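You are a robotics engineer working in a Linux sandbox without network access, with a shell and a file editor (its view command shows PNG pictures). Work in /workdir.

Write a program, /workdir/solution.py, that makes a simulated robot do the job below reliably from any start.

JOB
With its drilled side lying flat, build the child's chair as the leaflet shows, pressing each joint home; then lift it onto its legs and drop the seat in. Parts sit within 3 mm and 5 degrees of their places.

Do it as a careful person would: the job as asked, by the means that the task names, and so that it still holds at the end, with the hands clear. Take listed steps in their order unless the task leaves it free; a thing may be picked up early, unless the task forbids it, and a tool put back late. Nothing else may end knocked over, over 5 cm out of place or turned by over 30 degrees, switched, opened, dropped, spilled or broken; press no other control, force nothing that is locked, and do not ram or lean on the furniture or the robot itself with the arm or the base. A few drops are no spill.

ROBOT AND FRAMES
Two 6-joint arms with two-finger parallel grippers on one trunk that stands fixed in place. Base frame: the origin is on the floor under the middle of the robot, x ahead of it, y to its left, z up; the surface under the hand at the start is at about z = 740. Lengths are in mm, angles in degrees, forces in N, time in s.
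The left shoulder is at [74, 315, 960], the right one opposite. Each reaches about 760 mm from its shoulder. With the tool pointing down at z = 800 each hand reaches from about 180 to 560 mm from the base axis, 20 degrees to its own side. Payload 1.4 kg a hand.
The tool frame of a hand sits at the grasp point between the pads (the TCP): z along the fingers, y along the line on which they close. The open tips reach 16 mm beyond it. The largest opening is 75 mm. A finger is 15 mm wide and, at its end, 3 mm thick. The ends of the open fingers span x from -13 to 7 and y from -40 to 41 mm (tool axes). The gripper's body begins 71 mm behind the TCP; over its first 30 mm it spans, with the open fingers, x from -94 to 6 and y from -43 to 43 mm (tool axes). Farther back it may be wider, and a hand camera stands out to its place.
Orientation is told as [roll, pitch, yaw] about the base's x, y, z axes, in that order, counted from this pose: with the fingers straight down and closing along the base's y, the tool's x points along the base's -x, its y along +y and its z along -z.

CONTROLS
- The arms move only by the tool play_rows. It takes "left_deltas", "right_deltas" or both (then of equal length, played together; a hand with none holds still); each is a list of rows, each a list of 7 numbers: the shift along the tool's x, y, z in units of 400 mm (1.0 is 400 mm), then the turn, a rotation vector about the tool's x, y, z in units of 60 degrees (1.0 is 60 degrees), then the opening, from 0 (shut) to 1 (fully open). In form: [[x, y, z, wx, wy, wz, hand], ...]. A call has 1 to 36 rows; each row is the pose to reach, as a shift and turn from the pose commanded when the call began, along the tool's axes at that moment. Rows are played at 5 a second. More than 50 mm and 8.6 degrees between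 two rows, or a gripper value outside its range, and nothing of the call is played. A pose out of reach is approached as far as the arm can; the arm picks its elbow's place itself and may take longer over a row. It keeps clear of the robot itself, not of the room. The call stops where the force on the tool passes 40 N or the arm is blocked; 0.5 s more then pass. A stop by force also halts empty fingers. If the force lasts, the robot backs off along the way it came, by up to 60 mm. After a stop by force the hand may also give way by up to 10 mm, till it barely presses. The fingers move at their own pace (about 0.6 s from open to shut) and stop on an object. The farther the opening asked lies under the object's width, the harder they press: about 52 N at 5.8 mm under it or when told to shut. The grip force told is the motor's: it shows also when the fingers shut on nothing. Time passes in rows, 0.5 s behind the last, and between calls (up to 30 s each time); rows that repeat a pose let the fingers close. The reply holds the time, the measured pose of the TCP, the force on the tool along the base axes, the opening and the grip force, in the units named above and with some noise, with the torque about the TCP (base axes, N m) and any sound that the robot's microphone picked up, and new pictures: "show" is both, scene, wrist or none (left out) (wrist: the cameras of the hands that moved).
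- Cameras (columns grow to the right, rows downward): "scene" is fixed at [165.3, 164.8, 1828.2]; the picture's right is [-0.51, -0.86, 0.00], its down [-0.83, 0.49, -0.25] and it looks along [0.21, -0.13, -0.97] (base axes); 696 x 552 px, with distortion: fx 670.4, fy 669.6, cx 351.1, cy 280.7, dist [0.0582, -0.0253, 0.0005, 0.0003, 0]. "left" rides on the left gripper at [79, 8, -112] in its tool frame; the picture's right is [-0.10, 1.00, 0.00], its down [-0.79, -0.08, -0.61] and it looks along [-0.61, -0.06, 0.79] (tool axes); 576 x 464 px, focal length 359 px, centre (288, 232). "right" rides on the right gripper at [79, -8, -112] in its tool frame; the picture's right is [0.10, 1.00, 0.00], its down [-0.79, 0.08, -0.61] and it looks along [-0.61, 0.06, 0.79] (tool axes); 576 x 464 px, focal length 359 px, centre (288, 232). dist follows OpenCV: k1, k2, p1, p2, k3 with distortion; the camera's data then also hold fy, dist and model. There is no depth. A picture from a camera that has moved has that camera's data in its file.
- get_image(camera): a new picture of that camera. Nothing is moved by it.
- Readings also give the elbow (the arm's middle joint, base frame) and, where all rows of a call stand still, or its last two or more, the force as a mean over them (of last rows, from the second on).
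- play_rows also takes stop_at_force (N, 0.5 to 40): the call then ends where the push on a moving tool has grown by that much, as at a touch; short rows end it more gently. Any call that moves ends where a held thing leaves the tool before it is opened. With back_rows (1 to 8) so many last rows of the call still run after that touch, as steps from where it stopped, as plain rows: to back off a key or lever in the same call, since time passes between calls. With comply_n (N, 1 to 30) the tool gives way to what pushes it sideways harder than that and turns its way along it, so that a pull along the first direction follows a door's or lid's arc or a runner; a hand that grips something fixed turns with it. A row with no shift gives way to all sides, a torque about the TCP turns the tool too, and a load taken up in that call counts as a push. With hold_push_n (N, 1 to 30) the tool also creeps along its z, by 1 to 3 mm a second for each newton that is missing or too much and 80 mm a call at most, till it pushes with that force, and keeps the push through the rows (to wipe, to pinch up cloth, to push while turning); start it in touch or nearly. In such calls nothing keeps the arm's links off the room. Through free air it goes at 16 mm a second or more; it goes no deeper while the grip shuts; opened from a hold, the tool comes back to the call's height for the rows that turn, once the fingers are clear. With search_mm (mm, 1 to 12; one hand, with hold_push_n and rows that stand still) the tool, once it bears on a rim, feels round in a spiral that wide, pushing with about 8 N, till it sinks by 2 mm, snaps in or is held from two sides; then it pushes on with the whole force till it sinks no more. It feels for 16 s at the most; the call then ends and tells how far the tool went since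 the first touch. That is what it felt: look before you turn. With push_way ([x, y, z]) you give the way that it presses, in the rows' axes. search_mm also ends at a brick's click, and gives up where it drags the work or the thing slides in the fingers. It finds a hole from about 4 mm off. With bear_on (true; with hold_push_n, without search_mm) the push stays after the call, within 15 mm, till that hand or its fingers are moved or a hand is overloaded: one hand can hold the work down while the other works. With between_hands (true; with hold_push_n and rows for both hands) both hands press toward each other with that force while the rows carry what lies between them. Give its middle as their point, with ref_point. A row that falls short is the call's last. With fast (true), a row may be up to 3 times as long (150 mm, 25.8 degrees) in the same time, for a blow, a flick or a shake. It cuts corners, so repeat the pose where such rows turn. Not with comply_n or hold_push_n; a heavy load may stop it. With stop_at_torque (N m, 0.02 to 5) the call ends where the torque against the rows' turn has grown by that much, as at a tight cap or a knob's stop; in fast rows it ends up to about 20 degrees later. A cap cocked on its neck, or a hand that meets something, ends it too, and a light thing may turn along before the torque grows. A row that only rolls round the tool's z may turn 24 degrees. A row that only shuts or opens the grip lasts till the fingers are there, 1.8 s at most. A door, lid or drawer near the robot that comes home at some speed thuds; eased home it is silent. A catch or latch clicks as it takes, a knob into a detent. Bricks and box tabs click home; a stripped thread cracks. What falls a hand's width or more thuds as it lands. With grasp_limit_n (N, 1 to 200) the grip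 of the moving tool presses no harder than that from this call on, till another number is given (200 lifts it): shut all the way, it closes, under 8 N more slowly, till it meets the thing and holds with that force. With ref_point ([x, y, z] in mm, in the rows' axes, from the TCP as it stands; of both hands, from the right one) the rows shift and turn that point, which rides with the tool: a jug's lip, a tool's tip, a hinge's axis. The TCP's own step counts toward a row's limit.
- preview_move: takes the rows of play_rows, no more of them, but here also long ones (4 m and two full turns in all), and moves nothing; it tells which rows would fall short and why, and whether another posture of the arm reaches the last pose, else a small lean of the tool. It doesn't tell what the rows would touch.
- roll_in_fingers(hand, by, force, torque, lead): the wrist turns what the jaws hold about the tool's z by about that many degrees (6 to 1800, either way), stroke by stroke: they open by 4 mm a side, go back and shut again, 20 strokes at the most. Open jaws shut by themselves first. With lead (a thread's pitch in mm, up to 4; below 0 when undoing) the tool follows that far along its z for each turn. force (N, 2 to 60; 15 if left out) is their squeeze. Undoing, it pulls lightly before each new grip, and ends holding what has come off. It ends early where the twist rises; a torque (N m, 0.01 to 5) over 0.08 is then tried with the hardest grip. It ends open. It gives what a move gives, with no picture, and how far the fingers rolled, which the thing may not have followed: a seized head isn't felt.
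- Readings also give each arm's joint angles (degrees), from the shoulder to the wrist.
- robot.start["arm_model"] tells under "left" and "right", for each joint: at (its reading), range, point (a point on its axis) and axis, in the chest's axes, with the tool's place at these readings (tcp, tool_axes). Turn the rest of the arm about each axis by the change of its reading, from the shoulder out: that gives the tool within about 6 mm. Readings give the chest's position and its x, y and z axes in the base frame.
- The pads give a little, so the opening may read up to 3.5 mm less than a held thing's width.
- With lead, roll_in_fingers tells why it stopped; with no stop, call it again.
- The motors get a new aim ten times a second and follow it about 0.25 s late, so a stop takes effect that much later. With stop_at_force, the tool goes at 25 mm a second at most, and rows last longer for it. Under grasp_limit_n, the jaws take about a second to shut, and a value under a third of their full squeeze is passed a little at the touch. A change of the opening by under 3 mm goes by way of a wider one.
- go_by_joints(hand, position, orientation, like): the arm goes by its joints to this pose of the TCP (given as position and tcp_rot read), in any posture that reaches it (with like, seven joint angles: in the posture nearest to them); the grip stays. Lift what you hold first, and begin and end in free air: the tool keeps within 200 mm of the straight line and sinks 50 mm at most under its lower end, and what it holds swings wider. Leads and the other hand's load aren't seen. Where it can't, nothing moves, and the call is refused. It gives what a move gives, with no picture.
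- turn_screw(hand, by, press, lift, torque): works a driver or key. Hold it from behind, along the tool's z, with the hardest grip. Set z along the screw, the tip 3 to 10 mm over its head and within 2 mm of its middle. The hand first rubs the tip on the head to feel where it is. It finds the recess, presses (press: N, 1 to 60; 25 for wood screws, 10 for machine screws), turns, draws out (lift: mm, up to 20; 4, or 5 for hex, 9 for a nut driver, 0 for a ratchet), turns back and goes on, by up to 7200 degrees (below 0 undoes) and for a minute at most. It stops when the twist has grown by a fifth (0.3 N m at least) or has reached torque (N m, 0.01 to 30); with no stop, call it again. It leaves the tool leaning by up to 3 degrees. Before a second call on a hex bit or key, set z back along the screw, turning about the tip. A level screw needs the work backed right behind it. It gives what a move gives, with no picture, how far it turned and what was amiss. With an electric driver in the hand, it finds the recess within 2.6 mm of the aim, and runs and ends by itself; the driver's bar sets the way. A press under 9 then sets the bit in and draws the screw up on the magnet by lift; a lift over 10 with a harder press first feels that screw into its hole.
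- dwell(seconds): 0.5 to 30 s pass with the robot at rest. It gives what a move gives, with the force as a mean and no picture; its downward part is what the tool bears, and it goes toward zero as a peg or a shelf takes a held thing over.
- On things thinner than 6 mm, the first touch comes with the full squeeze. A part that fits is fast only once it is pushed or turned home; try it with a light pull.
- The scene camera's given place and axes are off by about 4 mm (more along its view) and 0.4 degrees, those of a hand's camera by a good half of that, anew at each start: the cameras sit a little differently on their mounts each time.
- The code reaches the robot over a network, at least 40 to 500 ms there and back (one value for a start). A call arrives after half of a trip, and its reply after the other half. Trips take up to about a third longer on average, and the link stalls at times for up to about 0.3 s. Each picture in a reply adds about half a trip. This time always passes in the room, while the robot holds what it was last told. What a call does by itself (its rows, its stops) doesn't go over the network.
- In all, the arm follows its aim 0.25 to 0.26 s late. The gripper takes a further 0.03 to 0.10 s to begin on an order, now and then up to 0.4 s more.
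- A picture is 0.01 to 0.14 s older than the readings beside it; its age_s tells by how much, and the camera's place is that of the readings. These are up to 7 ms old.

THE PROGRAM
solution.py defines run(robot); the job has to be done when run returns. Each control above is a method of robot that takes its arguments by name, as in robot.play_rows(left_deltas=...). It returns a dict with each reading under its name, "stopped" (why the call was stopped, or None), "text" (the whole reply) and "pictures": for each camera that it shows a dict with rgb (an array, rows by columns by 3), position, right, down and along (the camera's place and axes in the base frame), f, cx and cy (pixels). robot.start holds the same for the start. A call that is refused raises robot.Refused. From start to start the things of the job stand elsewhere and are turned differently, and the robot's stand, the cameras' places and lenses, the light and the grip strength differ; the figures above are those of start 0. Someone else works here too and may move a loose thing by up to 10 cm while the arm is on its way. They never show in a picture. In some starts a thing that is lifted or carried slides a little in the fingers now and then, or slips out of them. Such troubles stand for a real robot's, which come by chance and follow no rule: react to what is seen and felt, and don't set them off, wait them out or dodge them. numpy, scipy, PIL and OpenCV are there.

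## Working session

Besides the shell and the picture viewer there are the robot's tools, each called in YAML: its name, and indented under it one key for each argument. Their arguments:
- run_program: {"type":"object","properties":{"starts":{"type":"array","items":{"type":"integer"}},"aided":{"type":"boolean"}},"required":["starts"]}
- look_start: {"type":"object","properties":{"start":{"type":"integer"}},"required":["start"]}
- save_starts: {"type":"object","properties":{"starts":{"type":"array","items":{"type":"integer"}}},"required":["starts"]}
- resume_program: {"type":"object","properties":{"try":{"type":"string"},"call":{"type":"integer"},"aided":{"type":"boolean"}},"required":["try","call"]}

Start 0 reads:
time: 0.0
left_position: [213.7, 513.1, 959.0]
left_tcp_rot: [0.9, 0.1, 0.1]
left_force: [-0.1, -0.4, -0.2]
left_ft_torque: [0.02, 0.01, 0.0]
left_finger_gap: 74.9
left_grip_force: 0.0
left_joint angles: [-46.7, 3.7, 0.0, 105.6, 70.1, 90.7, -46.7]
left_elbow: [85.1, 327.1, 1223.1]
right_position: [266.4, -61.8, 959.2]
right_tcp_rot: [0.1, -0.4, 0.2]
right_force: [0.3, 0.3, 0.3]
right_ft_torque: [-0.05, -0.01, 0.02]
right_finger_gap: 74.9
right_grip_force: 0.0
right_joint angles: [43.7, 16.0, 0.0, 91.0, 72.7, 90.2, 43.5]
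right_elbow: [126.9, -236.0, 1213.9]
chest position: [-0.0, -0.1, 959.8]
chest axes: [[1.0, 0.0, 0.0], [0.0, 1.0, 0.0], [0.0, 0.0, 1.0]]
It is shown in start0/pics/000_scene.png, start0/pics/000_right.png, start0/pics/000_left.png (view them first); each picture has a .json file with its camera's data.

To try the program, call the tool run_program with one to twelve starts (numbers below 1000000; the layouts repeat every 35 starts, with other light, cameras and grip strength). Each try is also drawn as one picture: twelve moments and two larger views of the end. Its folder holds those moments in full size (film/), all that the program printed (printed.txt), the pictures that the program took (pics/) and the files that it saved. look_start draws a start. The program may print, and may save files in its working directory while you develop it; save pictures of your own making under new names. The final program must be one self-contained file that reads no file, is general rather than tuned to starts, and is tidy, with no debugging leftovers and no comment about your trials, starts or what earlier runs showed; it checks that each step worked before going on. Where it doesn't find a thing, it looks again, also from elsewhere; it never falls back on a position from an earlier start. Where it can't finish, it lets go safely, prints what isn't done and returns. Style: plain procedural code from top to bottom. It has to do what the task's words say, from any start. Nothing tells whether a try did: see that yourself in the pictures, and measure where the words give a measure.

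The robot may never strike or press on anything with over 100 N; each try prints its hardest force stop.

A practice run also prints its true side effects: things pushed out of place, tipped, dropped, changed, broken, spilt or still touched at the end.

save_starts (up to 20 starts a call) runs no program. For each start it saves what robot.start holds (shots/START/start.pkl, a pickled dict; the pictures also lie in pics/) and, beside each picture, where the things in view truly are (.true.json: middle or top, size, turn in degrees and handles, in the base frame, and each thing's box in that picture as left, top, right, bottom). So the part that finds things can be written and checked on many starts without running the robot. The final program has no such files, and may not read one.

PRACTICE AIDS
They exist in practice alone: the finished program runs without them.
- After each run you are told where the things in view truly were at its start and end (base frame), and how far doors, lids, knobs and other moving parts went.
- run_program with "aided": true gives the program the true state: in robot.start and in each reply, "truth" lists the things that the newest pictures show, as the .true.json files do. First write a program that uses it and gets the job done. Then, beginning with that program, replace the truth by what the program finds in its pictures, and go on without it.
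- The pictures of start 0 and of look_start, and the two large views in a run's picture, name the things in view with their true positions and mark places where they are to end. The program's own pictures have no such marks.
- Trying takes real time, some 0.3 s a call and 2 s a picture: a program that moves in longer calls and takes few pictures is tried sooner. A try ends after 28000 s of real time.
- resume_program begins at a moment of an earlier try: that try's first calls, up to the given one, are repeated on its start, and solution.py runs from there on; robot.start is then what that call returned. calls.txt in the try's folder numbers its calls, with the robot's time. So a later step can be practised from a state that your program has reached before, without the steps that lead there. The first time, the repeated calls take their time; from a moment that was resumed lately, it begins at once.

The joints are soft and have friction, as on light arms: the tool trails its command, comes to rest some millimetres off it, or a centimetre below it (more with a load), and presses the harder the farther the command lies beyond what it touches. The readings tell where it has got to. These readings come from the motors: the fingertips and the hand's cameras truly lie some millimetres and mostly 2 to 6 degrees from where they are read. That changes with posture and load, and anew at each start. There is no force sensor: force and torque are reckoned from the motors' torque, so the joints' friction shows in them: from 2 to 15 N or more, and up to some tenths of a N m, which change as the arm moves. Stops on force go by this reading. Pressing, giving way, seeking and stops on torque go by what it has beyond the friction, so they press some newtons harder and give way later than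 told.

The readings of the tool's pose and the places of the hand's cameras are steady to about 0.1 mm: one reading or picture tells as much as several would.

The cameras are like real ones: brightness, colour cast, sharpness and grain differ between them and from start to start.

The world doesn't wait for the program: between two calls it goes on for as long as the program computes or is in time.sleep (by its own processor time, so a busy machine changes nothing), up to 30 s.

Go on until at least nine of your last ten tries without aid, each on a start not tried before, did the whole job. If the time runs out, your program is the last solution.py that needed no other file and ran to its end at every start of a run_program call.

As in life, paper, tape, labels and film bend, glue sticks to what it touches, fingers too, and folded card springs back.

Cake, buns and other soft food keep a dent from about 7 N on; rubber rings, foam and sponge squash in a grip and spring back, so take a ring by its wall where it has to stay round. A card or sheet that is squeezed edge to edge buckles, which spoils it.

```bash
cd /workdir; ls -laR . | head -50; cat start0/pics/*.json; nproc; free -g; python3 -c "import cv2, scipy, numpy; print(cv2.__version__, scipy.__version__, numpy.__version__)"; python3 --version; pip list 2>/dev/null
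```

```text
.:
total 16
drwxr-xr-x  4 agent agent 4096 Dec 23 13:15 .
drwxr-xr-x 22 root  root  4096 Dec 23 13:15 ..
drwxr-xr-x  2 agent agent 4096 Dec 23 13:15 pics
drwxr-xr-x  3 agent agent 4096 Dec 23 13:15 start0

./pics:
total 8
drwxr-xr-x 2 agent agent 4096 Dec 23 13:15 .
drwxr-xr-x 4 agent agent 4096 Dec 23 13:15 ..

./start0:
total 12
drwxr-xr-x 3 agent agent 4096 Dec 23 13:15 .
drwxr-xr-x 4 agent agent 4096 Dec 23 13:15 ..
drwxr-xr-x 2 agent agent 4096 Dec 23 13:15 pics

./start0/pics:
total 1208
drwxr-xr-x 2 agent agent   4096 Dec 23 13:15 .
drwxr-xr-x 3 agent agent   4096 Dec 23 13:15 ..
-rw-r--r-- 1 agent agent    197 Jan  1  1970 000_left.json
-rw-r--r-- 1 agent agent 258455 Jan  1  1970 000_left.png
-rw-r--r-- 1 agent agent    193 Jan  1  1970 000_right.json
-rw-r--r-- 1 agent agent 357175 Jan  1  1970 000_right.png
-rw-r--r-- 1 agent agent    273 Jan  1  1970 000_scene.json
-rw-r--r-- 1 agent agent 591338 Jan  1  1970 000_scene.png
{"position": [135.3, 519.2, 1070.7], "right": [0.0966, 0.9952, 0.0164], "down": [0.7887, -0.0865, 0.6086], "along": [0.6071, -0.0458, -0.7933], "f": 359.1, "cx": 288.0, "cy": 232.0, "age_s": 0.092}{"position": [187.0, -69.5, 1070.1], "right": [-0.0997, 0.995, 0.0011], "down": [0.7831, 0.0778, 0.617], "along": [0.6139, 0.0624, -0.787], "f": 359.1, "cx": 288.0, "cy": 232.0, "age_s": 0.102}{"position": [165.3, 164.8, 1828.2], "right": [-0.5079, -0.8614, 0.0], "down": [-0.8347, 0.4922, -0.247], "along": [0.2128, -0.1255, -0.969], "f": 670.4, "cx": 351.1, "cy": 280.7, "fy": 669.6, "dist": [0.0582, -0.0253, 0.0005, 0.0003, 0], "model": "radial", "age_s": 0.082}2
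               total        used        free      shared  buff/cache   available
Mem:               3           0           3           0           0           3
Swap:              0           0           0
4.12.0 1.16.1 2.3.5
Python 3.13.15
```

View /workdir/start0/pics/000_scene.png

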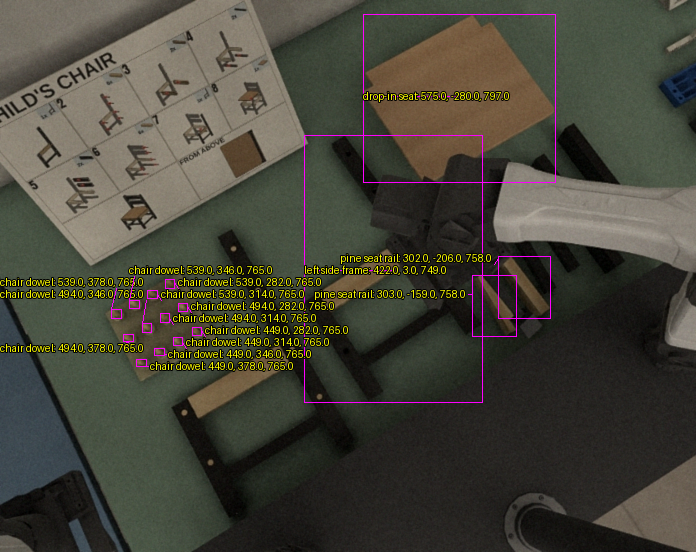

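View /workdir/start0/pics/000_right.png

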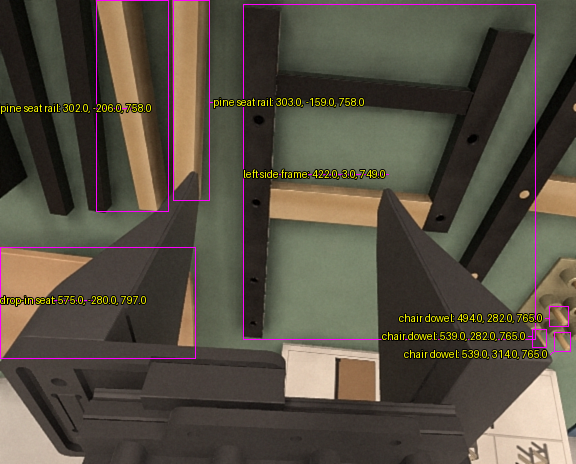

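View /workdir/start0/pics/000_left.png

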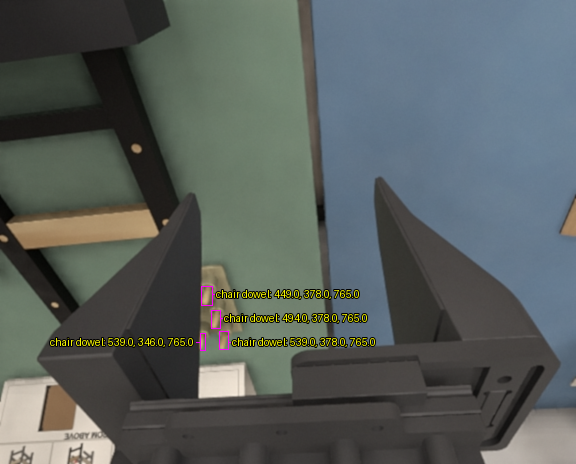

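save_starts:
  starts: [0,1,2,3,4,5,6,7,8,9,10,11,12,13,14,15,16,17,18,19]

```text
shots/0: start.pkl, pics/000_scene.true.json, pics/000_right.true.json, pics/000_left.true.json
shots/1: start.pkl, pics/000_scene.true.json, pics/000_right.true.json, pics/000_left.true.json
shots/2: start.pkl, pics/000_scene.true.json, pics/000_right.true.json, pics/000_left.true.json
shots/3: start.pkl, pics/000_scene.true.json, pics/000_right.true.json, pics/000_left.true.json
shots/4: start.pkl, pics/000_scene.true.json, pics/000_right.true.json, pics/000_left.true.json
shots/5: start.pkl, pics/000_scene.true.json, pics/000_right.true.json, pics/000_left.true.json
shots/6: start.pkl, pics/000_scene.true.json, pics/000_right.true.json, pics/000_left.true.json
shots/7: start.pkl, pics/000_scene.true.json, pics/000_right.true.json, pics/000_left.true.json
shots/8: start.pkl, pics/000_scene.true.json, pics/000_right.true.json, pics/000_left.true.json
shots/9: start.pkl, pics/000_scene.true.json, pics/000_right.true.json, pics/000_left.true.json
shots/10: start.pkl, pics/000_scene.true.json, pics/000_right.true.json, pics/000_left.true.json
shots/11: start.pkl, pics/000_scene.true.json, pics/000_right.true.json, pics/000_left.true.json
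shots/12: start.pkl, pics/000_scene.true.json, pics/000_right.true.json, pics/000_left.true.json
shots/13: start.pkl, pics/000_scene.true.json, pics/000_right.true.json, pics/000_left.true.json
shots/14: start.pkl, pics/000_scene.true.json, pics/000_right.true.json, pics/000_left.true.json
shots/15: start.pkl, pics/000_scene.true.json, pics/000_right.true.json, pics/000_left.true.json
shots/16: start.pkl, pics/000_scene.true.json, pics/000_right.true.json, pics/000_left.true.json
shots/17: start.pkl, pics/000_scene.true.json, pics/000_right.true.json, pics/000_left.true.json
shots/18: start.pkl, pics/000_scene.true.json, pics/000_right.true.json, pics/000_left.true.json
shots/19: start.pkl, pics/000_scene.true.json, pics/000_right.true.json, pics/000_left.true.json
```

```bash
cd /workdir; ls -R shots/0; cat shots/0/pics/000_scene.true.json; echo; python3 -c "
import pickle
d=pickle.load(open('shots/0/start.pkl','rb'))
for k,v in d.items():
    if k!='pictures': print(k,':',v)
print({k:{a:(b.shape if hasattr(b,'shape') else b) for a,b in v.items()} for k,v in d['pictures'].items()})
"
```

```text
shots/0:
pics
start.pkl

shots/0/pics:
000_left.json
000_left.png
000_left.true.json
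000_right.json
000_right.png
000_right.true.json
000_scene.json
000_scene.png
000_scene.true.json
{"time_s": 0.0, "things": [{"name": "left side frame", "centre": [422.0, 3.0, 749.0], "size": [220.0, 400.0, 18.0], "yaw": -87.0, "tilt": 0, "foot_top_z": [740.0, 758.0], "box": [304, 135, 482, 402]}, {"name": "chair dowel", "centre": [449.0, 378.0, 765.0], "size": [8.0, 8.0, 40.0], "yaw": -90.0, "tilt": 0, "foot_top_z": [745.0, 785.0], "box": [136, 359, 146, 366]}, {"name": "chair dowel", "centre": [449.0, 346.0, 765.0], "size": [8.0, 8.0, 40.0], "yaw": -90.0, "tilt": 0, "foot_top_z": [745.0, 785.0], "box": [154, 348, 164, 355]}, {"name": "chair dowel", "centre": [449.0, 314.0, 765.0], "size": [8.0, 8.0, 40.0], "yaw": -90.0, "tilt": 0, "foot_top_z": [745.0, 785.0], "box": [173, 337, 182, 345]}, {"name": "chair dowel", "centre": [449.0, 282.0, 765.0], "size": [8.0, 8.0, 40.0], "yaw": -90.0, "tilt": 0, "foot_top_z": [745.0, 785.0], "box": [192, 327, 201, 335]}, {"name": "chair dowel", "centre": [494.0, 378.0, 765.0], "size": [8.0, 8.0, 40.0], "yaw": -90.0, "tilt": 0, "foot_top_z": [745.0, 785.0], "box": [123, 334, 133, 341]}, {"name": "chair dowel", "centre": [494.0, 346.0, 765.0], "size": [8.0, 8.0, 40.0], "yaw": -90.0, "tilt": 0, "foot_top_z": [745.0, 785.0], "box": [142, 323, 151, 332]}, {"name": "chair dowel", "centre": [494.0, 314.0, 765.0], "size": [8.0, 8.0, 40.0], "yaw": -90.0, "tilt": 0, "foot_top_z": [745.0, 785.0], "box": [160, 313, 169, 322]}, {"name": "chair dowel", "centre": [494.0, 282.0, 765.0], "size": [8.0, 8.0, 40.0], "yaw": -90.0, "tilt": 0, "foot_top_z": [745.0, 785.0], "box": [178, 303, 187, 311]}, {"name": "chair dowel", "centre": [539.0, 378.0, 765.0], "size": [8.0, 8.0, 40.0], "yaw": -90.0, "tilt": 0, "foot_top_z": [745.0, 785.0], "box": [111, 309, 121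, 318]}, {"name": "chair dowel", "centre": [539.0, 346.0, 765.0], "size": [8.0, 8.0, 40.0], "yaw": -90.0, "tilt": 0, "foot_top_z": [745.0, 785.0], "box": [129, 300, 139, 308]}, {"name": "chair dowel", "centre": [539.0, 314.0, 765.0], "size": [8.0, 8.0, 40.0], "yaw": -90.0, "tilt": 0, "foot_top_z": [745.0, 785.0], "box": [147, 290, 157, 298]}, {"name": "chair dowel", "centre": [539.0, 282.0, 765.0], "size": [8.0, 8.0, 40.0], "yaw": -90.0, "tilt": 0, "foot_top_z": [745.0, 785.0], "box": [165, 279, 174, 288]}, {"name": "drop-in seat", "centre": [575.0, -280.0, 797.0], "size": [256.0, 224.0, 23.0], "yaw": -90.0, "tilt": 0, "foot_top_z": [786.0, 809.0], "box": [363, 14, 555, 182]}, {"name": "pine seat rail", "centre": [303.0, -159.0, 758.0], "size": [18.0, 36.0, 220.0], "yaw": -93.0, "tilt": 90, "foot_top_z": [740.0, 776.0], "box": [472, 275, 516, 336]}, {"name": "pine seat rail", "centre": [302.0, -206.0, 758.0], "size": [18.0, 36.0, 220.0], "yaw": -87.0, "tilt": 90, "foot_top_z": [740.0, 776.0], "box": [498, 256, 550, 318]}]}
stopped : None
text : time: 0.0
left_position: [213.7, 513.1, 959.0]
left_tcp_rot: [0.9, 0.1, 0.1]
left_force: [-0.1, -0.4, -0.2]
left_ft_torque: [0.02, 0.01, 0.0]
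left_finger_gap: 74.9
left_grip_force: 0.0
left_joint angles: [-46.7, 3.7, 0.0, 105.6, 70.1, 90.7, -46.7]
left_elbow: [85.1, 327.1, 1223.1]
right_position: [266.4, -61.8, 959.2]
right_tcp_rot: [0.1, -0.4, 0.2]
right_force: [0.3, 0.3, 0.3]
right_ft_torque: [-0.05, -0.01, 0.02]
right_finger_gap: 74.9
right_grip_force: 0.0
right_joint angles: [43.7, 16.0, 0.0, 91.0, 72.7, 90.2, 43.5]
right_elbow: [126.9, -236.0, 1213.9]
chest position: [-0.0, -0.1, 959.8]
chest axes: [[1.0, 0.0, 0.0], [0.0, 1.0, 0.0], [0.0, 0.0, 1.0]]
time : 0.0
left_position : [213.7, 513.1, 959.0]
left_tcp_rot : [0.9, 0.1, 0.1]
left_force : [-0.1, -0.4, -0.2]
left_ft_torque : [0.02, 0.01, 0.0]
left_finger_gap : 74.9
left_grip_force : 0.0
left_joint angles : [-46.7, 3.7, 0.0, 105.6, 70.1, 90.7, -46.7]
left_elbow : [85.1, 327.1, 1223.1]
right_position : [266.4, -61.8, 959.2]
right_tcp_rot : [0.1, -0.4, 0.2]
right_force : [0.3, 0.3, 0.3]
right_ft_torque : [-0.05, -0.01, 0.02]
right_finger_gap : 74.9
right_grip_force : 0.0
right_joint angles : [43.7, 16.0, 0.0, 91.0, 72.7, 90.2, 43.5]
right_elbow : [126.9, -236.0, 1213.9]
chest position : [-0.0, -0.1, 959.8]
chest axes : [[1.0, 0.0, 0.0], [0.0, 1.0, 0.0], [0.0, 0.0, 1.0]]
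arm_model : {'left': {'at': [-46.73, 3.7, 0.0, 105.63, 70.08, 90.74, -46.67], 'range': [[-148.0, 173.0], [-88.0, 118.0], [0.0, 0.0], [2.0, 175.0], [-88.0, 88.0], [2.0, 178.0], [-118.0, 118.0]], 'point': [[60.0, 300.0, -40.9], [73.7, 314.5, 0.0], [73.7, 314.5, 0.0], [85.4, 327.0, 263.4], [257.5, 509.8, 238.9], [285.1, 539.1, 165.4], [257.9, 510.9, 129.7]], 'axis': [[0.0, 0.0, -1.0], [-0.7282, 0.6854, 0.0], [0.0, 0.0, 0.0], [-0.7282, 0.6854, 0.0], [-0.7282, 0.6854, 0.0], [0.6854, 0.7281, 0.0102], [0.0025, -0.0163, 0.9999]], 'slides': [False, False, False, False, False, False, False], 'tcp': [213.6, 513.0, -1.2], 'tool_axes': [[-1.0, -0.0012, 0.0024], [-0.0011, 0.9999, 0.0163], [-0.0025, 0.0163, -0.9999]]}, 'right': {'at': [43.66, 15.95, 0.0, 91.04, 72.7, 90.18, 43.51], 'range': [[-148.0, 173.0], [-88.0, 118.0], [0.0, 0.0], [2.0, 175.0], [-88.0, 88.0], [2.0, 178.0], [-118.0, 118.0]], 'point': [[60.0, -300.0, -40.9], [74.5, -286.2, 0.0], [74.5, -286.2, 0.0], [126.9, -236.1, 253.8], [309.1, -62.2, 239.6], [338.0, -34.7, 165.8], [309.7, -61.9, 130.3]], 'axis': [[0.0, 0.0, 1.0], [-0.6904, 0.7234, 0.0], [0.0, 0.0, 0.0], [-0.6904, 0.7234, 0.0], [-0.6904, 0.7234, 0.0], [-0.7234, -0.6904, -0.0054], [0.0061, 0.0014, -1.0]], 'slides': [False, False, False, False, False, False, False], 'tcp': [266.5, -61.8, -0.9], 'tool_axes': [[-1.0, -0.0026, -0.0061], [-0.0026, 1.0, 0.0014], [0.0061, 0.0014, -1.0]]}}
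{'scene': {'position': (3,), 'right': (3,), 'down': (3,), 'along': (3,), 'f': 670.4, 'cx': 351.1, 'cy': 280.7, 'fy': 669.6, 'dist': (5,), 'model': 'radial', 'age_s': 0.082, 'rgb': (552, 696, 3)}, 'right': {'position': (3,), 'right': (3,), 'down': (3,), 'along': (3,), 'f': 359.1, 'cx': 288.0, 'cy': 232.0, 'age_s': 0.102, 'rgb': (464, 576, 3)}, 'left': {'position': (3,), 'right': (3,), 'down': (3,), 'along': (3,), 'f': 359.1, 'cx': 288.0, 'cy': 232.0, 'age_s': 0.092, 'rgb': (464, 576, 3)}}
```

save_starts:
  starts: [20,21,22,23,24,25,26,27,28,29,30,31,32,33,34]

```text
shots/20: start.pkl, pics/000_scene.true.json, pics/000_right.true.json, pics/000_left.true.json
shots/21: start.pkl, pics/000_scene.true.json, pics/000_right.true.json, pics/000_left.true.json
shots/22: start.pkl, pics/000_scene.true.json, pics/000_right.true.json, pics/000_left.true.json
shots/23: start.pkl, pics/000_scene.true.json, pics/000_right.true.json, pics/000_left.true.json
shots/24: start.pkl, pics/000_scene.true.json, pics/000_right.true.json, pics/000_left.true.json
shots/25: start.pkl, pics/000_scene.true.json, pics/000_right.true.json, pics/000_left.true.json
shots/26: start.pkl, pics/000_scene.true.json, pics/000_right.true.json, pics/000_left.true.json
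shots/27: start.pkl, pics/000_scene.true.json, pics/000_right.true.json, pics/000_left.true.json
shots/28: start.pkl, pics/000_scene.true.json, pics/000_right.true.json, pics/000_left.true.json
shots/29: start.pkl, pics/000_scene.true.json, pics/000_right.true.json, pics/000_left.true.json
shots/30: start.pkl, pics/000_scene.true.json, pics/000_right.true.json, pics/000_left.true.json
shots/31: start.pkl, pics/000_scene.true.json, pics/000_right.true.json, pics/000_left.true.json
shots/32: start.pkl, pics/000_scene.true.json, pics/000_right.true.json, pics/000_left.true.json
shots/33: start.pkl, pics/000_scene.true.json, pics/000_right.true.json, pics/000_left.true.json
shots/34: start.pkl, pics/000_scene.true.json, pics/000_right.true.json, pics/000_left.true.json
```

```bash
cd /workdir; mkdir -p v; python3 -c "
from PIL import Image
for g in range(6):
    W=Image.new('RGB',(696*3,552*2))
    for i in range(6):
        s=g*6+i
        if s<35: W.paste(Image.open(f'shots/{s}/pics/000_scene.png'),((i%3)*696,(i//3)*552))
    W.save(f'v/sc{g}.png')
im=Image.open('shots/0/pics/000_scene.png').crop((0,0,320,280)).resize((1600,1400),Image.LANCZOS).save('v/leaf.png')
"
```

```text
(no output)
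```

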